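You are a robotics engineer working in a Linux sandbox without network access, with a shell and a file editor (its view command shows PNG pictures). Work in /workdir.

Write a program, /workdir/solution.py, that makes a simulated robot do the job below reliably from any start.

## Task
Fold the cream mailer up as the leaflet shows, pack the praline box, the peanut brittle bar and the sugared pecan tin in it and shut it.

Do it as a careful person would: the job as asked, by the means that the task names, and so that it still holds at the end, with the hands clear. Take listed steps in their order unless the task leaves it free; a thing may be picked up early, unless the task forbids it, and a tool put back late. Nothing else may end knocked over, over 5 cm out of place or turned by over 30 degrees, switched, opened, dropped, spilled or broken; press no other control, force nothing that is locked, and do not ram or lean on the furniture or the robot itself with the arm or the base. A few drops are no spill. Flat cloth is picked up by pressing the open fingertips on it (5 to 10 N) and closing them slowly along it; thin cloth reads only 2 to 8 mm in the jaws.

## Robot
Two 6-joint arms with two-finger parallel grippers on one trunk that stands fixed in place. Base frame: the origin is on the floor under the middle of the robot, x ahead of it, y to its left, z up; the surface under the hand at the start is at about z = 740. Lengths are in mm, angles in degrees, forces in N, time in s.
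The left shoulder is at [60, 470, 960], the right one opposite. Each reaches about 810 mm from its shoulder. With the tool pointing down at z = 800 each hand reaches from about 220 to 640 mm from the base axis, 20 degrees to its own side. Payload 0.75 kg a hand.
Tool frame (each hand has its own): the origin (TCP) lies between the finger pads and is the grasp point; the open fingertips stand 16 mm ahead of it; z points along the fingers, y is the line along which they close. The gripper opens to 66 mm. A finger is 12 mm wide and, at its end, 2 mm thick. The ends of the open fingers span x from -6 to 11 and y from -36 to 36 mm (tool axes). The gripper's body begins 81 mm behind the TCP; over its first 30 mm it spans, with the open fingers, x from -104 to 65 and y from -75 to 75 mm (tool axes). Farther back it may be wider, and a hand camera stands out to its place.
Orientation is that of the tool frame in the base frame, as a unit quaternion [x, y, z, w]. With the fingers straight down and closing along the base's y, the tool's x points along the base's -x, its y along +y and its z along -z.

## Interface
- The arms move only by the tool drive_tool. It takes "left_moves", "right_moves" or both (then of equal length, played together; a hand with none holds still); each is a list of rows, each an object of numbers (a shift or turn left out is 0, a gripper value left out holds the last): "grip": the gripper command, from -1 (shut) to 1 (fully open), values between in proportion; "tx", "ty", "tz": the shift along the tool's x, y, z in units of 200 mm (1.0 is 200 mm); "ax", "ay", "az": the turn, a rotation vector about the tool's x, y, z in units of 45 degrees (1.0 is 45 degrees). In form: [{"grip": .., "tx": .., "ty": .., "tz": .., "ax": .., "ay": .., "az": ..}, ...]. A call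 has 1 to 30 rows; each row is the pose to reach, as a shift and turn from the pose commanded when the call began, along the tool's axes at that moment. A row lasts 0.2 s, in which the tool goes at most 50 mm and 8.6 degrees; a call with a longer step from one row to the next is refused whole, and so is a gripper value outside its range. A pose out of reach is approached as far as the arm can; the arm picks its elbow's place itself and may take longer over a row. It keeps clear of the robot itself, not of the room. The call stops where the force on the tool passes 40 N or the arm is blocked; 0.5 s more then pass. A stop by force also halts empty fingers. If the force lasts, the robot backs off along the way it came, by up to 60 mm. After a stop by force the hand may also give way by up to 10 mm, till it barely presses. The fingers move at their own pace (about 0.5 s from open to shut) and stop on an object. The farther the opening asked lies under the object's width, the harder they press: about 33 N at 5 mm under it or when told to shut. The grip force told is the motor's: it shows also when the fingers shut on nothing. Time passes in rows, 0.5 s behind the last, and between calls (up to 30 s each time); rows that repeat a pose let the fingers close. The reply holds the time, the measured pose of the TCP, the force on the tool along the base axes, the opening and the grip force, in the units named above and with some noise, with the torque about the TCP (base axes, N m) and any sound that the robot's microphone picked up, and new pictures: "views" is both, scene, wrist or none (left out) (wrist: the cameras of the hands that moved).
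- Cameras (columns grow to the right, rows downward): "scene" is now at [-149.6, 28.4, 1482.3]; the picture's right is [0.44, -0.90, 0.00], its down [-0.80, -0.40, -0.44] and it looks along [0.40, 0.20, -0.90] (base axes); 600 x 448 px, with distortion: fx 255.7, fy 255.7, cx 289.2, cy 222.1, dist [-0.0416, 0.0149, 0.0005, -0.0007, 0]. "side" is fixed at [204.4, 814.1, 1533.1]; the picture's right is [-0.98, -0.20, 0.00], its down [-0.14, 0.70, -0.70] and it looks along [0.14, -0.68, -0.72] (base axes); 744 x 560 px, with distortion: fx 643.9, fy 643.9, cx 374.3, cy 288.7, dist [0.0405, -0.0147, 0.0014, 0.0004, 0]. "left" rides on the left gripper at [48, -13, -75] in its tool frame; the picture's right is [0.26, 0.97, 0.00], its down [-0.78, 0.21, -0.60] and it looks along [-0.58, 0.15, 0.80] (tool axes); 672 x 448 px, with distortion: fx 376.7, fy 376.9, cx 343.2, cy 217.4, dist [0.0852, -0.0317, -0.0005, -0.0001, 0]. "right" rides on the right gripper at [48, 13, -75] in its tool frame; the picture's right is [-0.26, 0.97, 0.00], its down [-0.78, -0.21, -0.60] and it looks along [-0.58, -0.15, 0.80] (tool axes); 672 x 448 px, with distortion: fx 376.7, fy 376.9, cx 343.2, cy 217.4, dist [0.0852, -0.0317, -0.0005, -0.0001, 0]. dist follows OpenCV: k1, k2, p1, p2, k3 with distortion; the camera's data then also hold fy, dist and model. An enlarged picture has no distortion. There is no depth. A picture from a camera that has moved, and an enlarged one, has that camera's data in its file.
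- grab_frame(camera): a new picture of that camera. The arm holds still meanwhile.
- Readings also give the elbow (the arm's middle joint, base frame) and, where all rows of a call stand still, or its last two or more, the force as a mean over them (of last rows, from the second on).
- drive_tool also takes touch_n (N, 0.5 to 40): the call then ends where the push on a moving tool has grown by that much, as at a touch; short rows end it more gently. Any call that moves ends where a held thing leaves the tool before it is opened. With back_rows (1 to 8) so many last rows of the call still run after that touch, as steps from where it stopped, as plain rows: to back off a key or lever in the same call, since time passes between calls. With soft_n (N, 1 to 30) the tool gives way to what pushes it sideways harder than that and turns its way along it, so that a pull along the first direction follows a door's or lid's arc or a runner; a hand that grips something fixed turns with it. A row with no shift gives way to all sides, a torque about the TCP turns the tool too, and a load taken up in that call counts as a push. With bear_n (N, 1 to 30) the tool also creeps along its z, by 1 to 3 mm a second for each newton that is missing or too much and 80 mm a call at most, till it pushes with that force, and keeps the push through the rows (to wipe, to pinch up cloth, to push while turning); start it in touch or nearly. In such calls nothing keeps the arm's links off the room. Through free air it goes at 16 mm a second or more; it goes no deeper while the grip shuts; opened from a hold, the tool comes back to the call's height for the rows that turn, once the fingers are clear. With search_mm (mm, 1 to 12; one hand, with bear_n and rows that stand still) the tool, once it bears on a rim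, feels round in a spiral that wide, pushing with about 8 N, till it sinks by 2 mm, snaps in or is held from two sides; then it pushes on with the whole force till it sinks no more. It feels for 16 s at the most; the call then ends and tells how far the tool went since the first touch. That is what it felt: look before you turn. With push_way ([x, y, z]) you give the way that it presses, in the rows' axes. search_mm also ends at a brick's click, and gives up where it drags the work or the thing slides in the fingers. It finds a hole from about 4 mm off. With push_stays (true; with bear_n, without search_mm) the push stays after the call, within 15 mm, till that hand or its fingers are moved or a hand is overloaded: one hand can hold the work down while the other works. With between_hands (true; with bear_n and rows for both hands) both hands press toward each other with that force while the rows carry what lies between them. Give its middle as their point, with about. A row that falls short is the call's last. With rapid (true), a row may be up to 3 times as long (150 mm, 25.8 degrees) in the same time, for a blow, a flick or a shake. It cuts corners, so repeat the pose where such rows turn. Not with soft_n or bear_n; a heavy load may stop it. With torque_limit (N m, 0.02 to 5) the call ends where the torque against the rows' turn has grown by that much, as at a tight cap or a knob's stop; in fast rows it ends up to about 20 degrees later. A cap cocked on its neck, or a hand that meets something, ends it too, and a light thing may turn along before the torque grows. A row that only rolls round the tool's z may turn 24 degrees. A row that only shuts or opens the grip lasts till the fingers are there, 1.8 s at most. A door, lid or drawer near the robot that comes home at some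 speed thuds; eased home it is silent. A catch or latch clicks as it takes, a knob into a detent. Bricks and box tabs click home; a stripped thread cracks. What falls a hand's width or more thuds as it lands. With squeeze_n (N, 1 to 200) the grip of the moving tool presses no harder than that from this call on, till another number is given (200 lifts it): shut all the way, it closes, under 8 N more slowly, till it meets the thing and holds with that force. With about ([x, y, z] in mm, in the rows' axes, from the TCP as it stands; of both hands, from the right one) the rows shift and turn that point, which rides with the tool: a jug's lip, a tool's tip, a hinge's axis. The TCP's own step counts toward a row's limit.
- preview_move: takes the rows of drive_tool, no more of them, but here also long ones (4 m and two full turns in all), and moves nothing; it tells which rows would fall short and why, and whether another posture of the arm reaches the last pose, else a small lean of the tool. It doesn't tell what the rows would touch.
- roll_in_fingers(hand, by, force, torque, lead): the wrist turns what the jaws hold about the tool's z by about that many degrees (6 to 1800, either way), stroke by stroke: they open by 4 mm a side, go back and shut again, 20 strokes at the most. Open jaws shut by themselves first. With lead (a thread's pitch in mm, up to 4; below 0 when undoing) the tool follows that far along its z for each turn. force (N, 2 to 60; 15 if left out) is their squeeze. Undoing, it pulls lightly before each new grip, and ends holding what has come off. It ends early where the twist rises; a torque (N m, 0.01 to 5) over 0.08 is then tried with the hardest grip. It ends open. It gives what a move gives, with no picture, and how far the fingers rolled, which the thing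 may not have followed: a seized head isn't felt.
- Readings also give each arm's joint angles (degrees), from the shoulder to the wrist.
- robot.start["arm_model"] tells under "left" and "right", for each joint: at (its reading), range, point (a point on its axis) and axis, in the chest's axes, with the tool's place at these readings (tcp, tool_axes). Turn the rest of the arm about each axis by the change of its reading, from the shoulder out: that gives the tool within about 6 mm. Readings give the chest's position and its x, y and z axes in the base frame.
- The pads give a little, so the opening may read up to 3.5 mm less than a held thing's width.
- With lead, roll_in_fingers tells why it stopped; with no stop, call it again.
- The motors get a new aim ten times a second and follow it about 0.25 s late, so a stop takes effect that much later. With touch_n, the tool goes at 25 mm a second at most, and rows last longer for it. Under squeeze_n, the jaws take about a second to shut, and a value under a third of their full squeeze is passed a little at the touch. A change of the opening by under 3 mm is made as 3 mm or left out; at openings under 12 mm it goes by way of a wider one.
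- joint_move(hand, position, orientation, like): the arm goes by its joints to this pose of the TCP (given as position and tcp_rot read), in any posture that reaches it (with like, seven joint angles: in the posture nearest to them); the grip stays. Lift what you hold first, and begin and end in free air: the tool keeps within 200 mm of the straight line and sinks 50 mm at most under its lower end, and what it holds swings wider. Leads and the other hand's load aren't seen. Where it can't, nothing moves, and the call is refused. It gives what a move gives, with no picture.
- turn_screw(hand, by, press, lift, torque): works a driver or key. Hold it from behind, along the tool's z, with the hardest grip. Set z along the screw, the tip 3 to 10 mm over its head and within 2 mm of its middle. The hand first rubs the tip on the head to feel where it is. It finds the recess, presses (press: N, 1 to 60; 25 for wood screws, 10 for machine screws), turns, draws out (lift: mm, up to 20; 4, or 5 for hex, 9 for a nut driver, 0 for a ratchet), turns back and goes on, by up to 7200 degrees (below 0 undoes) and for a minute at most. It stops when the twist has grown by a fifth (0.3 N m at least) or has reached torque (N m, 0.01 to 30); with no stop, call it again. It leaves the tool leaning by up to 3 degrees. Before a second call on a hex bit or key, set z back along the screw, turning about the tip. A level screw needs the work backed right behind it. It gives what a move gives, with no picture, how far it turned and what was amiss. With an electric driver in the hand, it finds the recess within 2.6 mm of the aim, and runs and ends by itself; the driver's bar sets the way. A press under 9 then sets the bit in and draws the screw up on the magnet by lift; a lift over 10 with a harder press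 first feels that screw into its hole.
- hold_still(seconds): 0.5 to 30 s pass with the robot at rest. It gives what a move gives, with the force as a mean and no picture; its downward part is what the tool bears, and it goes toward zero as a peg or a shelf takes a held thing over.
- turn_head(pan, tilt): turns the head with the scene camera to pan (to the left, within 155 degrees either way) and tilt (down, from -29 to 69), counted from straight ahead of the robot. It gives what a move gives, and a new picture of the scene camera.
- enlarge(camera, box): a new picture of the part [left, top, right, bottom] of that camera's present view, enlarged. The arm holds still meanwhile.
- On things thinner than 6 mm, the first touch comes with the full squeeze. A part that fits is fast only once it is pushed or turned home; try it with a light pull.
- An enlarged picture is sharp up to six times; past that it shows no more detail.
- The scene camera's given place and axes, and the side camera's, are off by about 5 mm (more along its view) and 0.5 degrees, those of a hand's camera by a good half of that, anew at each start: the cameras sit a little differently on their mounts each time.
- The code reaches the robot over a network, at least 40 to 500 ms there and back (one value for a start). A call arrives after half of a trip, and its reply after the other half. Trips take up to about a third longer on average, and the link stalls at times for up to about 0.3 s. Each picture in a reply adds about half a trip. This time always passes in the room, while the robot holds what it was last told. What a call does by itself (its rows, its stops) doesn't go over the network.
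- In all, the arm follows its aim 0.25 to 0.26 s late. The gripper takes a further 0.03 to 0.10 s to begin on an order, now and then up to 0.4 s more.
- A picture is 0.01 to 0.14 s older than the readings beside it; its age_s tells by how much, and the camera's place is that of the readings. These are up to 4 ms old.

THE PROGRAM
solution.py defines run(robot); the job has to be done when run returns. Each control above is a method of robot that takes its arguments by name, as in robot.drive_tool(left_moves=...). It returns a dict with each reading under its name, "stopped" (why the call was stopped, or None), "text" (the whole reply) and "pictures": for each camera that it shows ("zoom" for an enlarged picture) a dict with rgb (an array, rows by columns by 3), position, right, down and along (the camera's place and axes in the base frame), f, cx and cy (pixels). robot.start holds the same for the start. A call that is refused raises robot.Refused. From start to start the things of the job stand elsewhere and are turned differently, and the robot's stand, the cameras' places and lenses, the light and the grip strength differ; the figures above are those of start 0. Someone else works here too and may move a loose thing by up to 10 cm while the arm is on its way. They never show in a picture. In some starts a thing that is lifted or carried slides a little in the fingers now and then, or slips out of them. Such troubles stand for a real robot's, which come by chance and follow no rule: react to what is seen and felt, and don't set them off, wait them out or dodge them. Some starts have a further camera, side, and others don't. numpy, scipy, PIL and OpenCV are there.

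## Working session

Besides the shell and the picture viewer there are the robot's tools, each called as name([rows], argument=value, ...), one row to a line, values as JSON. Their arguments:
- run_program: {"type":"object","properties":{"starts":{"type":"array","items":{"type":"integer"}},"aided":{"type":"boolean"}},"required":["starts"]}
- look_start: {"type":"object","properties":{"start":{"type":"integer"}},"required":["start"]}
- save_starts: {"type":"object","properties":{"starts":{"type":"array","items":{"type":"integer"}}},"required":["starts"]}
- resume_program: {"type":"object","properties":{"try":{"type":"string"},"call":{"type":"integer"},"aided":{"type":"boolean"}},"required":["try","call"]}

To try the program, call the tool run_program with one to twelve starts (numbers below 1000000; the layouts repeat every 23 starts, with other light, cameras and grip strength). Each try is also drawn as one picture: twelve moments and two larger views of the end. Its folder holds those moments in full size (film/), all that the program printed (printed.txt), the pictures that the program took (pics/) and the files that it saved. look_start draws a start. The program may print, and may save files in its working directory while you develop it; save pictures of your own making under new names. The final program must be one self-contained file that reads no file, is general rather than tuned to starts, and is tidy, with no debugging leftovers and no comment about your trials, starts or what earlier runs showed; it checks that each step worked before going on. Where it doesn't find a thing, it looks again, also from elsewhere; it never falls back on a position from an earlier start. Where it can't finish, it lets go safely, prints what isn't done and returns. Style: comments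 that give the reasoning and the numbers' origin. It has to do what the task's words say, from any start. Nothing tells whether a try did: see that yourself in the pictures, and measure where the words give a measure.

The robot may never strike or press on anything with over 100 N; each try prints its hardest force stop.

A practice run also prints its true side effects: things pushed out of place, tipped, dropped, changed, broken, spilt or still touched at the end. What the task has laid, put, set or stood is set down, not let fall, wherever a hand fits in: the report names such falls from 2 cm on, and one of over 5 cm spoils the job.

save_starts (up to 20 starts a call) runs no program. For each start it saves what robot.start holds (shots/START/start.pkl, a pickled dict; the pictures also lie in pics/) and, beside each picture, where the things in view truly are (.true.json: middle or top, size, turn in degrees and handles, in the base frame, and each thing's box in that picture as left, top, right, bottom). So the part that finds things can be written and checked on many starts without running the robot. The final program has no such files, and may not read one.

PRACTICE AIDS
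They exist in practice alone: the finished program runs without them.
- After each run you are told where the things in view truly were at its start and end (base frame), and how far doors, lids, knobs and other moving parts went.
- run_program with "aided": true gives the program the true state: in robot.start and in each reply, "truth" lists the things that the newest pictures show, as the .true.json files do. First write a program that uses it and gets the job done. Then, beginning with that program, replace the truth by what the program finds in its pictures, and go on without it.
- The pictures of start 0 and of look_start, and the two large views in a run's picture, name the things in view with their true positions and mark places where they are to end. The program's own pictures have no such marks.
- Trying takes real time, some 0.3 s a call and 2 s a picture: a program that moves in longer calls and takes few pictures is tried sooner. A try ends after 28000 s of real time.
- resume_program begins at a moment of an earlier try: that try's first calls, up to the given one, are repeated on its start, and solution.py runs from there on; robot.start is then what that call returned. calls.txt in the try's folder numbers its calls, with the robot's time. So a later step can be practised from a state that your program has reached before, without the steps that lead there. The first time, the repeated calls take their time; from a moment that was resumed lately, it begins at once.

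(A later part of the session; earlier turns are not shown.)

```bash
cd /workdir && ls && cat mk.sh && wc -l src/*.py
```

```text
__pycache__
dry.py
exp
mk.sh
old
pics
runs
sheet.py
shots
solution.py
src
start0
tmp
#!/bin/bash
# mk.sh final | mk.sh 'python lines for the dev build'
cd /workdir; cat src/[a-h]_*.py > tmp/v.py
if [ "$1" = final ]; then cp tmp/v.py solution.py; else (cat tmp/v.py src/z_dev.py; echo "RESUME=None"; echo "$1") > solution.py; fi
python -m py_compile solution.py
   343 src/a_motion.py
    91 src/b_mailer.py
   501 src/c_vision.py
    47 src/chk.py
   167 src/d_eyes.py
    96 src/dev0.py
   394 src/e_place.py
   365 src/f_fold.py
   236 src/g_shut.py
   102 src/h_run.py
   142 src/z_dev.py
  2484 total
```

```bash
cd /workdir && cat src/f_fold.py
```

```text
WALL_TOP = 66.0     # height of the folded box's walls


def rolled(hand, a):
    """A side flap's three creases when its inner wall has turned by `a` from flat.

    The outer wall stops square against the ears; of the two creases above it the nearer yields first.
    """
    roll = max(a - 90, 0)
    return {hand + " outer": min(a, 90), hand + " top": np.interp(roll, (0, 90, 120, 180), (0, 80, 100, 90)),
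            hand + " inner": np.interp(roll, (0, 90, 120, 180), (0, 10, 20, 90))}


class Holder(Placer):
    """One hand holds the light mailer down while the other folds it."""

    holder = (None, None)       # the hand, and what it holds

    def enter(self, hand, way, height=110):
        """Takes up the posture beside the mailer, comes in at `height` and goes down to `way`."""
        x, y, z = self.box.local(way.p)
        z = max(z, height)
        self.jump(hand, self.box.at(SIDE[hand] * 230, y, max(z + 20, 130)), way.R, self.arm[hand].joints(way.p, way.R))
        self.move(hand, Way(self.box.at(x, y, z), way.R, way.width, step=38, loose=True), way)

    def leave(self, hand, height=110, along=0):
        """Draws the hand back along its fingers, then up and out to its own side."""
        p, R = self.where(hand)
        back = p + 2 * Z - along * R[:, 2]
        up = np.r_[back[:2], max(back[2], TABLE + height)]
        out = [up[0], -SIDE[hand] * max(-SIDE[hand] * up[1], 230 - SIDE[hand] * self.box.origin[1]), max(up[2], TABLE + 110)]
        self.move(hand, Way(p + 2 * Z), Way(back), Way(up, step=38), Way(out, step=38, loose=True))
        self.park(hand)

    def release(self):
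        (hand, what), self.holder = self.holder, (None, None)
        if what == "wall":
            self.move(hand, Way(self.where(hand)[0]), Way(width=30), Way(), Way())
            self.leave(hand, 100, 45)
        elif what:
            self.leave(hand, 120 if what == "top" else 40)

    def hold(self, hand, what):
        if self.holder == (hand, what):
            return
        self.release()
        self.look()
        if what == "floor" and self.box.tipped:
            return self.bring_down()
        if what == "top" and "tuck" not in self.broken and not self.near(HOME, 3.5):
            self.hold(hand, "wall")
            self.release()
        before, self.holder = self.box, (hand, what)
        {"back": self.hold_back, "floor": self.hold_floor, "wall": self.hold_wall, "top": self.hold_top}[what](hand)
        self.look({"front": 89} if what == "wall" else None)
        if np.linalg.norm(self.box.origin - before.origin) > 25:
            raise Trouble("the mailer has moved")
        if what == "wall" and self.box.angles["back"] > 25 and not self.near(HOME, 1.5):
            self.slide_home(hand)

    def slide_home(self, hand):
        """By the pinched front wall. With the lid raised, the leaflet is no longer in the way."""
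        p, R = self.where(hand)
        end = HOME.at(*self.box.local(p))
        self.move(hand, Way(p, push=-Z), Way(end, HOME.R @ self.box.R.T @ R, push=-Z, step=8), Way(push=-14 * Z))
        self.box = Mailer(HOME.origin, HOME.R, self.box.angles)
        self.look()

    def bring_down(self):
        """Lowers the raised floor by the front wall, held upright; the table thus breaks that wall's crease."""
        self.hold("left", "wall")
        self.hold_floor("right")
        self.release()
        self.holder = ("right", "floor")
        self.look({"front": max(self.box.angles["front"] * 0.55, 45)})

    def hold_back(self, hand):
        """On the back wall as it lies flat. The crease next to the holder is the one that breaks."""
        s = SIDE[hand]
        self.enter(hand, self.way([s * 42, 69, CARD + 8], axes(leaning(s, 31, 18), rot_z(s * 12) @ X, -Y), 0), 50)
        self.press(hand, 24)

    def hold_floor(self, hand):
        """Near the back crease, out of the way of the front wall as that is bent over."""
        s = SIDE[hand]
        self.enter(hand, self.way([s * 20, 23, CARD + 8], axes(leaning(s, 28, 9), X, Y), 0), 130)
        self.press(hand, 24)

    def hold_wall(self, hand):
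        """Pinches the front wall, sets it upright and bears down on it. This leaves the floor free."""
        s, tilt = SIDE[hand], self.box.tilt
        rest = tilt + self.box.angles["front"]
        # To face a wall that leans far out, the wrist has roll enough only with its camera outward.
        upright = axes(leaning(s, 20, 0), Y, -s * X) if rest > 66 else axes(leaning(s, 12, 0), Y, s * X)

        def grip(a, tilt, r=36, width=None, force=0):
            """The wall at `a` to the table. Flatter than 60 the hand would come near the robot's stand."""
            R = rot((90 - max(a, 60)) * X) @ upright
            hinge = np.array([s * (32 + 0.36 * r), 44 - 88 * cos(tilt), CARD / 2 + 88 * sin(tilt)])
            return self.way(hinge + r * (sin(a) * Z - cos(a) * Y), R, width, -force * Z, step=8)

        self.enter(hand, grip(rest, tilt, 75, 40), 90 + tilt)
        self.move(hand, grip(rest, tilt), Way(width=0), Way(), Way())
        self.check_pinch(hand, "front wall")
        # A tuck flap that touches the leaflet would keep the lid from rising, so it is drawn away.
        self.box = self.box.moved(-10 * self.box.tipped * self.box.R[:, 1], 0).folded({"front": 89})
        self.move(hand, *[grip(rest + u * (89 - rest), (1 - u) * tilt, force=4 * u) for u in np.linspace(0.2, 1, 5)])
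        self.move(hand, Way(self.where(hand)[0], push=-14 * Z))

    def hold_top(self, hand):
        """Two tips on a locked side wall's outer ridge, which takes a firm push and is clear of the lid."""
        s = SIDE[hand]
        self.enter(hand, self.way([s * 92, -15, WALL_TOP + 8], axes(leaning(s, 25, 0), Y, -s * X), 44), 100)
        self.feel_down(hand)
        self.move(hand, Way(self.where(hand)[0], push=-26 * Z - 2 * s * self.box.R[:, 0]))

    def check_pinch(self, hand, what):
        if self.reading[hand + "_width"] > 12:
            raise Trouble(f"the {hand} hand did not get the {what} by its faces")


class Folder(Holder):
    """Folds the blank up into an open box.

    A crease is stiff till it is first broken and soft after. It then springs back to about 0.6
    of the farthest angle that it was held at, so each wall is bent over to its stop near 141.
    """

    def scoop(self, hand, hinge, inward, length, camera, angle):
        """Lifts a flat panel by friction at its edge, to `angle` about the crease through `hinge`.

        Gives the function for the finger's further way: tip(angle, radius).
        """

        def tip(a, r, **more):
            R = axes(sin(lean) * inward - cos(lean) * Z, inward, camera)
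            return self.finger_way(hinge + r * (sin(a) * Z - cos(a) * inward), R, 66, inward, **more)

        def lift(*angles):
            # Along the panel enough push for friction; across it what breaks the crease, 0.28 N m.
            fading = ((20, 60), (6.5, 2)) if abs(inward[1]) > 0.5 else ((8, 25), (6.5, 3.5))
            for a in angles:
                chord, across = cos(a) * inward - sin(a) * Z, sin(a) * inward + cos(a) * Z
                push = np.interp(a, *fading) * chord + min(a / 15, 1, 22 / a) * 280 / length * across
                yield tip(a, length, step=1.2 + a / 6, push=push)

        # Leaning by over 20 degrees the finger rides over the edge, by under 10 it slips off.
        for lean in (15, 14, 13, 12, 11):
            start = tip(0, length + 6)
            if self.stand_gap(start.p, start.R) > 13:
                break
        self.enter(hand, Way(start.p + 9 * Z, start.R, 66), 50)
        if depth_in(self.table, self.box.at(*(hinge - (length + 6) * inward))) > 2:
            self.feel_down(hand)
            self.arm[hand].shift[2] -= np.clip(self.where(hand)[0][2] - start.p[2], -2, 2)
        nudge = np.degrees(7 / length)
        for again in (False, True):
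            self.move(hand, tip(0, length + 4, push=-2 * Z, step=3), tip(0, length, push=-2 * Z, step=2),
                      Way(push=self.box.R @ (7.5 * inward - 3 * Z)))
            if not again:
                # The crease's friction keeps a first small lift, so the second try gets under the edge.
                self.move(hand, *lift(nudge / 4, nudge / 2, nudge))
                self.move(hand, tip(nudge / 4, length, push=3 * inward, step=2), tip(nudge / 4, length + 5, step=3))
        self.move(hand, *lift(*[a for a in (1, 2, 4, 6, 9, 12, 16, 20, 25, 30, 35, 40, 50, 60, 70, 80) if a <= angle]))
        return tip

    def crease_back(self):
        """Floor and front wall are lifted as one, which breaks the back crease."""
        self.hold("right", "back")
        tip = self.scoop("left", np.array([-15, 44, 0]), Y, 150.3, -X, 80)
        self.pause(10)
        self.move("left", *[tip(a, 150.3, step=14) for a in (70, 60, 50, 44)], tip(40, 170))
        self.release()
        self.leave("left", 150)
        self.look({"back": 40})

    def fold_front(self):
        self.hold("right", "floor")
        hinge, rest = np.array([-24, -44, CARD / 2]), self.box.angles["front"]

        def tip(a, off=0, force=1.0):
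            """A finger 14 mm behind the wall's edge; it leans aside as it nears the holder."""
            lean = np.interp(a, (50, 70, 110), (15, 25, 15))
            R = axes(leaning(-1, np.interp(a, (60, 110), (6, 20)), -lean), Y, -X)
            along, across = sin(a) * Z - cos(a) * Y, sin(a) * Y + cos(a) * Z
            slant = max(90 - lean - a, 0)
            p = hinge + 62.3 * along - CARD / 2 * across - 14 * (cos(slant) * along + sin(slant) * across) - off * Y
            push = force * np.clip(a - rest, 0, a / 2) / 10 * (across - np.interp(a, (90, 125), (0.7, 0)) * along)
            return self.finger_way(p, R, np.interp(a, (90, 120), (66, 40)), Y, step=7, push=push)

        self.enter("left", tip(rest, 8), 90)
        self.move("left", tip(rest, 1), *[tip(a) for a in (*range(40, 131, 10), 137, 142) if a > rest + 3])
        self.pause(10)
        self.move("left", *[tip(a, force=(a - 85) / 56) for a in (130, 115, 100, 85)], tip(70, force=0))
        self.leave("left")
        self.look({"front": 85})

    def fold_back(self):
        """The lid, pinched from the side, is the lever; the table takes the push."""
        if self.box.angles["back"] < 60:
            self.hold("right", "floor")
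        rest, flat = self.box.angles["back"], Mailer([0, 0, 0], np.eye(3))

        def grip(a, off=0, width=None, force=0.0, facing=0):
            p = flat.folded({"back": a}).on("lid", -62 - off, 171, CARD / 2)
            R = rot(max(a, facing) * X) @ axes(sin(65) * X - cos(65) * Y, Z, Y)
            return self.way(p, R, width, -force * np.interp(a, (50, 90, 143), (1, 3, 5)) * Z, step=12)

        # While the lid is low the hand keeps steeper than it, to stay off the table.
        self.enter("left", grip(rest + 4, 88, 66, facing=68))
        self.move("left", grip(rest + 3, 0, 66, facing=68), grip(max(rest, 44), 0, 50, facing=58),
                  grip(max(rest, 49), 0, 25), Way(width=0), Way(), Way(), Way())
        self.check_pinch("left", "lid")
        self.release()
        self.move("left", *[grip(a, force=1) for a in (*range(60, 131, 10), 137, 143) if a > rest])
        self.pause(10)
        self.move("left", *[grip(a, force=(a - 85) / 56) for a in (130, 115, 100, 85)])
        self.move("left", Way(width=50), Way(), Way(), grip(85, 95))
        self.leave("left")
        self.look({"back": 82})

    def fold_ear(self, hand, wall):
        s, name, end = SIDE[hand], f"{hand} {wall} ear", 1 if wall == "back" else -1
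        self.hold(OTHER[hand], "wall")

        def tip(a, force=3, off=0, out=0):
            """The shut fingers, low on the ear's outside, so that the wall takes little of the push."""
            swing = np.interp(a, (0, 150), (10, -15))
            R = self.box.R @ axes([-s * sin(51) * cos(swing), -end * sin(51) * sin(swing), -cos(51)], X, -Y)
            A, t = self.box.folded({name: a, wall: np.interp(a, (0, 90), (self.box.angles[wall], 90))}).frames()[name]
            across, deep = A[:, 2], self.box.R[:, 1]
            off += 5.5 * abs(across @ R[:, 0]) + 2 * abs(across @ R[:, 1])      # half the tip's size
            # Past square, a push toward the wall would bend that outward for good.
            push = force * (across - np.interp(a, (80, 120), (0, 1)) * (across @ deep) * deep)
            # Farther out the gripper's low end has to pass over the sweets.
            return Way(A @ [s * (119.8 + out), end * (66 + out / 4), 0] + t - off * across, R, 0, push, step=7)

        rest = self.box.angles[name]
        self.enter(hand, tip(rest, 0, 10, 45), 90)
        self.move(hand, tip(rest, 0, 8), *[tip(a) for a in (*range(0, 136, 15), 145) if a >= rest - 3])
        self.pause(5)
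        self.move(hand, *[tip(a, 0) for a in (130, 110, 90, 70)], self.way([s * 165, 0, 36]))
        self.leave(hand, 40)
        self.look({name: 84})

    def crease_side(self, hand):
        s = SIDE[hand]
        self.hold(OTHER[hand], "wall")
        tip = self.scoop(hand, np.array([s * 93.3, -22, 0]), -s * X, 129, Y, 40)
        self.move(hand, *[tip(a, 129, step=12) for a in (30, 20, 14)], tip(12, 142))
        self.leave(hand)
        self.look(rolled(hand, 14))

    def roll_of(self, hand):
        return sum(self.box.angles[name] for name in rolled(hand, 0))

    def side_axes(self, hand, lean, back):
        """Leaning, the wrist runs out of roll, so the hand is turned a little as well. Also gives the way inward."""
        s = SIDE[hand]
        R = self.box.R @ axes(leaning(s, lean, back), rot_z(-s * 0.6 * lean) @ X, Y)
        return R, R[:, 1] * np.sign(R[:, 1] @ self.box.R @ (-s * X))

    def side_way(self, hand, a, leading, off=0, force=1):
        """A finger 15 mm behind the side flap's free edge: the one nearer the middle if `leading`."""
        s = SIDE[hand]
        R, inward = self.side_axes(hand, np.interp(a, (100, 180), (20, 0)), np.interp(a, (40, 100), (0, -8)))
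        A, t = self.box.folded(rolled(hand, a)).frames()[hand + " inner"]
        face = unit(R[:, 2] - 0.42 * leading * inward)      # a finger's back slopes by 0.42
        down = face if face @ A[:, 2] < 0 and a < 120 else -s * A[:, 0]
        p = A @ [s * 222, -18, 0] + t + 15 * down - (off + 2 * leading * (a < 180)) * inward
        # At the end the other finger stays on the outer wall.
        width = 66 if a < 195 else 97 - s * self.box.local(p)[0]
        push = (np.interp(a, (10, 90, 100, 130, 180, 270), (0.5, 1.2, 3, 2, 2.5, 4)) * A[:, 2]
                - s * np.interp(a, (45, 70, 150, 180, 200), (2.5, 0, 0, -1.5, 0)) * A[:, 0])
        return Way(p + (-1 if leading else 1) * width / 2 * inward, R, width, force * push, step=8)

    def curled_way(self, hand, a, off=0):
        """The same for a flap that has been rolled and has sprung out, and is too limp to be dragged.

        One finger keeps the inner wall just above the ears; the other, lower by the hand's lean, raises the outer.
        """
        s, (rest, _, inner) = SIDE[hand], map(self.box.angles.get, rolled(hand, 0))
        R, inward = self.side_axes(hand, np.interp(a, (195, 240), (29, 0)), -8)
        outer = max(rest, np.interp(a, (166, 170, 178, 195), (50, 60, 72, 90)) * (a > 166))
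        inner = max(inner, rolled(hand, a)[hand + " inner"])
        box = self.box.folded(dict(zip(rolled(hand, 0), (outer, a - outer - inner, inner))))
        p = box.on(hand + " inner", s * 210, -21, -off)
        gap = (p - box.on(hand + " outer", s * 156, -18, 0)) @ inward
        width = min(gap + np.interp(a, (164, 166), (20, 1)), 66)
        return Way(p - width / 2 * inward, R, width, step=5)

    def raise_side(self, hand):
        """With the trailing finger, as the leading one does not get under so low a flap."""
        self.hold(OTHER[hand], "wall")
        rest = self.box.angles[hand + " outer"]
        self.enter(hand, self.side_way(hand, rest, False, 14, 0), 60)
        self.move(hand, self.side_way(hand, rest, False, 1, 0),
                  *[self.side_way(hand, a, False) for a in (rest, 16, 20, 25, *range(30, 111, 10)) if a >= rest])
        self.pause(5)
        self.move(hand, *[self.side_way(hand, a, False, 0, 0) for a in (90, 75, 60, 45)], self.side_way(hand, 40, False, 8, 0))
        self.leave(hand, 135)
        self.look(rolled(hand, 50))

    def roll_side(self, hand):
        """Rolls the flap over the ears and locks its tab in the floor's slot, which is heard as a click."""
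        self.hold(OTHER[hand], "wall")
        rest, clicks, stood = self.roll_of(hand), self.clicks, self.side_stands(hand)
        last = [self.side_way(hand, a, True) for a in range(240, 271, 10)]
        if stood:
            ways = [self.way([SIDE[hand] * 88, -18, z], self.box.R.T @ last[-1].R, 36) for z in (80, 30)]
        elif rest < 100:
            angles = (rest, 45, 52, *range(60, 121, 10), 135, 150, 165, *range(180, 231, 10))
            ways = [self.side_way(hand, rest, True, off, 0) for off in (14, 1)]
            ways += [self.side_way(hand, a, True) for a in angles if a >= rest] + last
        else:
            rest = min(rest, 164)
            angles = (*range(114, 165, 10), 166, 166, 168, *range(170, 231, 4))
            ways = [self.curled_way(hand, rest, off) for off in (16, 3)]
            ways += [self.curled_way(hand, a) for a in angles if a >= rest] + last
        self.enter(hand, ways[0], 135)
        self.move(hand, *ways[1:])
        self.wipe_down(hand, clicks)
        self.leave(hand)
        self.release()
        self.look(rolled(hand, 270))
        if self.side_stands(hand):
            self.press_level(hand, clicks)
        # Without a click the tab may merely be jammed on the floor, so such a wall is worked once more.
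        if self.side_stands(hand) and (self.clicks > clicks or stood):
            self.locked.update({"front": 89, hand + " front ear": 90, hand + " back ear": 90,
                                hand + " outer": 90, hand + " top": 88, hand + " inner": 92})

    def side_stands(self, hand):
        """Only its inner wall can keep the outer one upright. The inner one, card on card, is seen to 35 degrees only."""
        return self.roll_of(hand) > 225 and self.box.angles[hand + " outer"] > 82

    def wipe_down(self, hand, clicks):
        """Pinches the double wall, which sets the tab over its slot, and pushes down in an ever lighter pinch.

        The outer finger then begins to slide, while the inner one takes its wall along.
        """
        out = SIDE[hand] * self.box.R[:, 0]
        self.move(hand, Way(self.where(hand)[0], width=0, push=3 * out), *[Way(push=3 * out)] * 3)
        p = self.where(hand)[0]
        for squeeze, force in ((14, 30), (9, 32), (6, 36), (7, 46), (4, 46), (2.5, 46)):
            self.move(hand, *[Way(p, push=2 * out - force * Z)] * 5, squeeze_n=squeeze)
            # Once both fingers slide, more push would only tip the box.
            if self.clicks > clicks or self.where(hand)[0][2] < p[2] - 5.5:
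                break
        self.move(hand, Way(self.where(hand)[0]))
        self.move(hand, Way(width=30), Way(), Way(), squeeze_n=200)

    def press_level(self, hand, clicks):
        """The tab clicks 1 mm short of home. With their long side across the double wall, the tips press its top level."""
        s = SIDE[hand]
        self.enter(hand, self.way([s * 89.5, -20, WALL_TOP + 9], axes(-Z, Y, -s * X), 0), 100)
        self.press(hand, 30)
        if self.clicks == clicks:
            self.lift_off(8, hand)
            self.move(hand, self.way([s * 87.5, -20, WALL_TOP + 9]))
            self.press(hand, 38)
        self.leave(hand)
        self.look()
```

```bash
cd /workdir && cat src/g_shut.py src/h_run.py
```

```text
class Shutter(Folder):
    """Packs the open box and shuts it."""

    checked = None      # the mailer as it was last seen from two sides, with the hands off

    def lean_back(self):
        """The gripper is wider than the box is deep, so back wall and lid have to lean out of its way."""
        self.hold("left", "top")
        R = self.box.R @ axes(leaning(1, 30, -25), Y, -X)

        def tip(a, off=0):
            return Way(self.box.folded({"back": a}).on("tuck", 10, 232, CARD + 4 + off), R, 0, step=14)

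        self.enter("right", tip(90, 10), 200)
        self.move("right", *[tip(a) for a in (80, 70, 60)], Way(), Way(), tip(80, 10))
        self.leave("right")
        self.look({"back": 64})

    def seat(self):
        """Where the next item's foot belongs: in the middle, as the wings and the tuck flap hang along the walls.

        The fingers' backs need more room, the deeper they go; the leaning back wall gives it.
        """
        return np.array([0, 7 if self.packed else 12, CARD + ITEM_HEIGHT * len(self.packed)])

    def inside(self, name):
        """Looks where the item lies in the box, on those packed before; None if it does not."""
        view = self.look()
        # The front wall hides a part of the floor.
        view.dark |= view.covered(block((-93, 93), (-44, -41), (0, 60)) @ self.box.R.T + self.box.origin)
        centre, _, seen = find_item(view, name, self.box.origin - 130, self.box.origin + 130, TABLE + self.seat()[2], 0.5)
        place = self.box.local(centre)
        return place if seen and abs(place[0]) < 75 and abs(place[1]) < 50 else None

    def pack(self, name):
        self.release()
        place = self.inside(name)
        if place is None:
            self.put_in(name)
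            place = self.inside(name)
        for _ in range(3):
            if place is None:
                raise Trouble(f"the {name} is not in the box")
            # Farther off it would be in the way of a wing or of the tuck flap.
            if abs(place[0]) < 14 and place[1] > self.seat()[1] - 9:
                self.packed.append(name)
                return
            self.shove(place)
            place = self.inside(name)

    def put_in(self, name):
        self.take(name)
        hand, s, (_, y, foot) = self.carried.hand, SIDE[self.carried.hand], self.seat()
        p, held = self.arm[hand].aim
        R = self.box.R @ reaching(-s * X, np.degrees(np.arccos(-held[2, 2])))

        def at(x, z):
            return self.box.at(x, y, z) - R @ self.carried.offset

        beside = at(s * 210, 30)
        # On the way there the wrist must roll the way round that keeps off its stop.
        aways = [bearing(q - shoulder(hand)) for q in (p, beside)]
        rolls = [away + wrap(bearing(-A[:, 0]) - away) for away, A in zip(aways, (held, R))]
        self.move(hand, Way((p + beside) / 2, rot_z((rolls[1] - rolls[0]) / 2) @ held), Way(beside, R))
        self.look()
        self.check_load()
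        if self.load_slid():
            # The pads hold only its upper 12 mm, so it gets a new grip before it goes over the wall.
            if not self.grip(hand, name, self.set_on_table()):
                raise Trouble(f"the {name} could not be gripped again")
        R = self.box.R @ reaching(-s * X, np.degrees(np.arccos(-held[2, 2])))
        self.move(hand, Way(at(s * 175, 82), R), Way(at(0, 82)))
        self.set_down(at(0, foot))
        self.move(hand, self.way([0, y, 80], step=12), self.way([0, 0, 100]))
        self.leave(hand)

    def shove(self, place):
        """Slides an item that lies off its seat there, with a fingertip on it."""
        hand = "right" if place[0] > 0 else "left"
        self.hold(OTHER[hand], "top")
        R, shift = axes(leaning(SIDE[hand], 12, 0), Y, -SIDE[hand] * X), self.box.R @ (self.seat() - place)
        # The shut fingers are a wedge, which has to clear the walls. An item that fell may lie aslant.
        self.enter(hand, self.way([*np.clip(place[:2], (-55, -16), (55, 20)), WALL_TOP + 6], R, 0))
        self.feel_down(hand, depths=[4] * 15)
        p = self.where(hand)[0]
        self.move(hand, Way(p, push=-4 * Z), Way(p + shift, push=2 * unit(shift) - 4 * Z, step=5))
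        self.leave(hand)
        self.release()

    def crease_tuck(self):
        """Twists the flap in a pinch, and so brings the back wall upright.

        Its spring against the front wall is all that holds the lid shut, so it is bent to 100 only.
        """
        self.hold("left", "top")
        rest, bent = self.box.angles["back"], self.box.angles["tuck"]

        def grip(a, back, off=0, width=None):
            A, t = self.box.folded({"back": back, "tuck": a}).frames()["tuck"]
            z = -sin(80) * X - cos(80) * Y
            return Way(A @ (np.array([42, 218, CARD / 2]) - off * z) + t, A @ axes(z, Z, Y), width, step=14)

        self.enter("right", grip(bent, rest, 60, 50), 170)
        self.move("right", grip(bent, rest), Way(width=0), Way(), Way())
        self.check_pinch("right", "tuck flap")
        self.move("right", *[grip(a, np.interp(a - bent, (0, 40), (rest, 92)))
                             for a in (10, 20, 30, 45, 60, 75, 90, 100) if a > bent])
        self.pause(3)
        self.move("right", *[grip(a, 90) for a in (90, 78, 66)], Way(width=30), Way(), grip(60, 90, 60))
        self.leave("right", 160)
        self.look({"back": 89, "tuck": 56})
        if self.box.angles["back"] > 80:
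            self.locked["back"] = 90     # its ears are now caught in the side walls

    def crease_wing(self, hand):
        """By a twist, as a push hard enough to break the crease would turn the box round."""
        s, name = SIDE[hand], hand + " wing"
        self.hold(OTHER[hand], "top")
        # From a flatter slant than 59 the wrist would pass its straight posture; from a steeper one the fingers meet the tuck flap.
        rest, z = self.box.angles[name], -s * cos(59) * X - sin(59) * Y

        def grip(a, off=0, width=None):
            A, t = self.box.folded({name: a}).frames()[name]
            return Way(A @ (np.array([s * 105, 148, CARD / 2]) - off * z) + t, A @ axes(z, Z, -Y), width, step=14)

        self.enter(hand, grip(rest, 50, 40), 160)
        self.move(hand, grip(rest), Way(width=0), Way(), Way())
        self.check_pinch(hand, "wing")
        self.move(hand, *[grip(a) for a in (10, 20, 30, 45, 58) if a > rest], Way())
        self.move(hand, grip(45), grip(34), Way(width=24), Way(), grip(30, 50))
        self.leave(hand, 150)
        self.look({name: 28})

    def fold_wing(self, hand):
        """Pinches the wing nearly flat on the lid. From 162 it springs back to just past square, and clears the side wall."""
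        s, name = SIDE[hand], hand + " wing"
        self.hold(OTHER[hand], "top")

        def tip(a, off=0, out=0, force=0):
            """One finger on the wing's outside; the other closes in on the lid's back."""
            frames = self.box.folded({name: a}).frames()
            (A, t), (L, lid) = frames[name], frames["lid"]
            p = A @ [s * (122 + out), 154, -off - np.interp(a, (0, 25, 90, 180), (7, 2, 1.5, 0))] + t
            width = 66 if a <= 90 else min(66, (p - lid) @ L[:, 2] + np.interp(a, (90, 130, 175), (22, 4, 0)))
            push = force * (A[:, 2] - 0.6 * (a < 50) * s * A[:, 0] - 0.5 * (a < 130) * L[:, 1])
            return Way(p - width / 2 * L[:, 2], L @ axes(-s * cos(15) * X - sin(15) * Y, Z, -Y), width, push, step=8)

        rest = self.box.angles[name]
        farthest = 162 if rest < 80 else 170
        self.enter(hand, tip(rest - 10, 8, 45), 150)
        self.move(hand, tip(rest - 10, 4), *[tip(a, force=np.interp(a, (40, 90, 130, 150), (1, 2.5, 3, 0)))
                                             for a in (rest, *range(45, 136, 15), 148, farthest) if a >= rest])
        self.pause(6)
        self.move(hand, *[tip(a) for a in (145, 130, 115, 100, 92)], tip(85, 30))
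        self.leave(hand, 130)
        self.look({name: 0.59 * farthest})

    def crease_lid(self):
        self.hold("right", "top")
        R = self.box.R @ axes(leaning(-1, 35, 0), Y, -X)

        def tip(a, off=0, force=0):
            A, t = self.box.folded({"lid": a}).frames()["lid"]
            p = A @ [20, 174, -off - np.interp(a, (0, 24, 48), (14, 8, 1))] + t
            return Way(p, R, 0, force * (A[:, 2] - 0.5 * (a < 40) * A[:, 1]), step=8)

        self.enter("left", tip(0, 12), 215)
        self.move("left", tip(0), *[tip(a, force=np.interp(a, (16, 32), (5, 2))) for a in range(8, 65, 8)])
        self.pause(3)
        self.move("left", *[tip(a) for a in (52, 40, 30)])
        self.leave("left", 180)
        self.look({"lid": 33})

    def tuck_in(self):
        """One finger on the lid and one on the tuck flap bend the flap under and steer it behind the wall."""
        self.hold("right", "top")
        along = self.box.R[:, 0]

        def facing(y):
            down = np.cross(y, along)
            return axes(cos(16) * down + sin(16) * along, y, -along), down

        def span(lid, tuck, off, on_lid=0, on_tuck=0, up=0):
            frames = self.box.folded({"lid": lid, "tuck": tuck}).frames()
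            (L, l), (T, t) = frames["lid"], frames["tuck"]
            a, b = L @ [0, 165, -off] + l, T @ [0, 227, 0] + t
            R, down = facing(unit(a - b))
            return Way((a + b) / 2 - (up + 1.4) * down, R, np.linalg.norm(a - b), on_lid * L[:, 2] + on_tuck * T[:, 2], step=5)

        def push(lid, width=66, up=0, force=4.5):
            """The rear finger alone; the front one opens away from the wall."""
            L, l = self.box.folded({"lid": lid}).frames()["lid"]
            y = self.box.R @ rot(np.interp(lid, (62, 80), (24, 0)) * X) @ Y
            R, down = facing(y)
            return Way(L @ [0, 165, 0] + l - width / 2 * y - (up + 1.4) * down, R, width, force * L[:, 2], step=5)

        lid, tuck = self.box.angles["lid"], self.box.angles["tuck"]
        if lid > 56 and self.box.local(self.box.on("tuck", 0, 247, 0))[1] > -46:
            self.enter("left", push(lid - 4, up=15, force=0), 140)       # the flap is in already
        else:
            # A lid that has been down before rests lower. Up to 50 the flap still swings clear of the wall.
            low = np.clip(lid + 2, 42, 50)
            first = max(lid + 2, 38)
            self.enter("left", span(first, tuck, 3, up=25), 0)
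            self.move("left", span(first, tuck, 3, up=8))
            # Bent to 116, nearly onto the wings, the flap's edge passes 10 mm behind the front wall.
            # Each point gives the lid's and the flap's angle, the finger's gap to the lid, and the push on lid and flap.
            for stage in (((first + 2, tuck, 3, 0, 1), (first + 3, max(tuck, 68), 3, 0, 3), (low, 80, 3, 0, 4)),
                          ((low, 92, 3, 0, 5), (low, 104, 2, 0, 6), (low + 1, 116, 0, 1, 7)),
                          ((51, 116, 0, 2.5, 7), (56, 116, 0, 3.5, 7), (63, 114, 0, 4.5, 6.5))):
                ways = [span(*point) for point in stage]
                self.move("left", *ways, Way(push=ways[-1].push))
            # The rear finger takes over the whole spring of lid and flap. Under 52 the flap would slip out again.
            self.move("left", push(63, 46, force=6.5), push(64, 56, force=7), push(66, force=7))
        for a in (75, 84, 93):
            self.move("left", push(a - 5), push(a))
            if self.where("left")[0][2] - self.arm["left"].aim[0][2] > 9:
                break       # something is in the lid's way, and is not to be forced
        else:
            self.pause(10)
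        self.move("left", push(a - 7, force=0), push(a - 7, up=40, force=0))
        self.leave("left", 130)
        self.check_lid()

    def check_lid(self):
        """To the scene camera a half-raised lid is edge-on and its flap looks like a shut lid, so a hand looks too."""
        self.release()
        R, (facing, place) = self.box.R @ axes(leaning(-1, 20, 0), Y, -X), self.mount["left"]
        self.jump("left", self.box.at(0, 0, 85) - R @ (330 * facing[:, 2] + place), R)
        self.move("left", Way(width=66), Way(), Way())
        side_view = self.hand_view("left")
        self.park("left")
        self.look({"lid": 90, "tuck": 90}, side_view)
        self.checked = self.box


# ------------------------------------------------------------------ the job

class Job(Shutter):

    def begin(self):
        for hand in HANDS:
            self.park(hand)
        self.face_table()
        self.look_flat()
        for hand in HANDS:
            self.learn_mount(hand)
        self.calibrate()

    def stages(self):
        """Lists of steps in the leaflet's order: what to do, how, and how to tell that it is done."""

        def past(name, angle):
            return lambda: self.box.angles[name] > angle

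        def side(hand, angle):
            return lambda: self.roll_of(hand) > angle

        def laid():
            return self.goal is not None and (self.near(self.goal, 3) or max(self.box.angles.values()) > 12)

        yield [("find the mailer", self.begin, (), lambda: self.scene_error.any())]
        yield [("lay the blank straight", self.place, (), laid),
               ("crease the back wall", self.crease_back, (), past("back", 25)),
               ("crease the front wall", self.bring_down, (), past("front", 25)),
               ("fold the front wall up", self.fold_front, (), past("front", 70)),
               ("fold the back wall up", self.fold_back, (), past("back", 65))]
        yield [(f"fold the {hand} {wall} ear in", self.fold_ear, (hand, wall), past(f"{hand} {wall} ear", 65))
               for hand in HANDS for wall in ("back", "front")]
        for hand in HANDS[::-1]:
            yield [(f"crease the {hand} side", self.crease_side, (hand,), side(hand, 7)),
                   (f"raise the {hand} side", self.raise_side, (hand,), side(hand, 38)),
                   (f"lock the {hand} side", self.roll_side, (hand,), lambda: hand + " inner" in self.locked)]
        for name in ITEMS:
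            yield [("lean the lid back", self.lean_back, (), lambda: self.box.angles["back"] < 68),
                   (f"pack the {name}", self.pack, (name,), lambda: name in self.packed)]
        yield [("fold the tuck flap", self.crease_tuck, (), lambda: self.box.angles["tuck"] > 40 and "back" in self.locked)]
        for hand in HANDS[::-1]:
            yield [(f"crease the {hand} wing", self.crease_wing, (hand,), past(hand + " wing", 15)),
                   (f"fold the {hand} wing", self.fold_wing, (hand,), past(hand + " wing", 90))]
        yield [("crease the lid", self.crease_lid, (), past("lid", 20)),
               ("shut the lid", self.tuck_in, (), past("lid", 85)),
               ("check the lid", self.check_lid, (), lambda: self.checked is self.box)]

    def complete(self, steps):
        """Goes on with the first of the steps that is not done, so one that comes undone is repeated."""
        tries = dict.fromkeys((step[0] for step in steps), 0)
        while left := [step for step in steps if not step[3]()]:
            what, action, arguments, _ = left[0]
            tries[what] += 1
            if tries[what] > 5:
                raise Trouble(f"could not {what}")
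            self.attempt(what, action, arguments)

    def attempt(self, what, action, arguments):
        """After a trouble the hands are cleared, and the mailer is measured anew."""
        try:
            action(*arguments)
        except (Trouble, ValueError, cv2.error) as trouble:      # the latter two from a picture that shows nothing useful
            print(f"Trying to {what}: {trouble}")
            self.retreat()
            if self.goal is not None:
                self.look_again()

    def retreat(self):
        """Sets down what is carried, lets go and parks both hands, the holder last."""
        if self.carried:
            with suppress(Trouble):
                self.put_down()
        self.carried = None
        for hand in sorted(HANDS, key=lambda hand: hand == self.holder[0]):
            if not self.parked(hand):
                with suppress(Trouble):
                    wider = min(self.reading[hand + "_width"] + 12, 66)
                    self.move(hand, Way(self.where(hand)[0], width=wider), Way(), Way(), squeeze_n=200)
                    self.leave(hand, 110, 40)
            # Where that way is barred, straight up and then by the joints.
            if not self.parked(hand):
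                with suppress(Trouble):
                    self.move(hand, Way(self.where(hand)[0] + 90 * Z, loose=True))
                with suppress(Trouble):
                    self.park(hand)
        self.holder = (None, None)

    def work(self):
        try:
            for steps in self.stages():
                self.complete(steps)
            print("The mailer is folded, packed and shut.")
        except Exception as trouble:        # whatever it is, the hands let go safely
            self.retreat()
            print(f"Not done: {trouble}, nor what comes after it. Packed: {', '.join(self.packed) or 'nothing'}.")


def run(robot):
    Job(robot).work()
```

```bash
cd /workdir && ./mk.sh final && cp solution.py old/solution_083.py && cp -r src old/src_083 && wc solution.py && grep -n -i -E "truth|pickle|open\(|import |start [0-9]|run 0|debug" solution.py; timeout 500 python dry.py | tail -5
```

```text
  2199  14750 110703 solution.py
9:import re
10:from collections import namedtuple
11:from contextlib import suppress
13:import cv2
14:import numpy as np
15:from scipy.optimize import least_squares
16:from scipy.spatial.transform import Rotation
373 0 -90 0
    crease the front wall {'other': 12} ('dummy', 'dummy', array([17., 22., 88.]))
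    fold the front wall up {'other': 7} ('f+1', 'rail', array([-15.,  -9.,  84.]))
```

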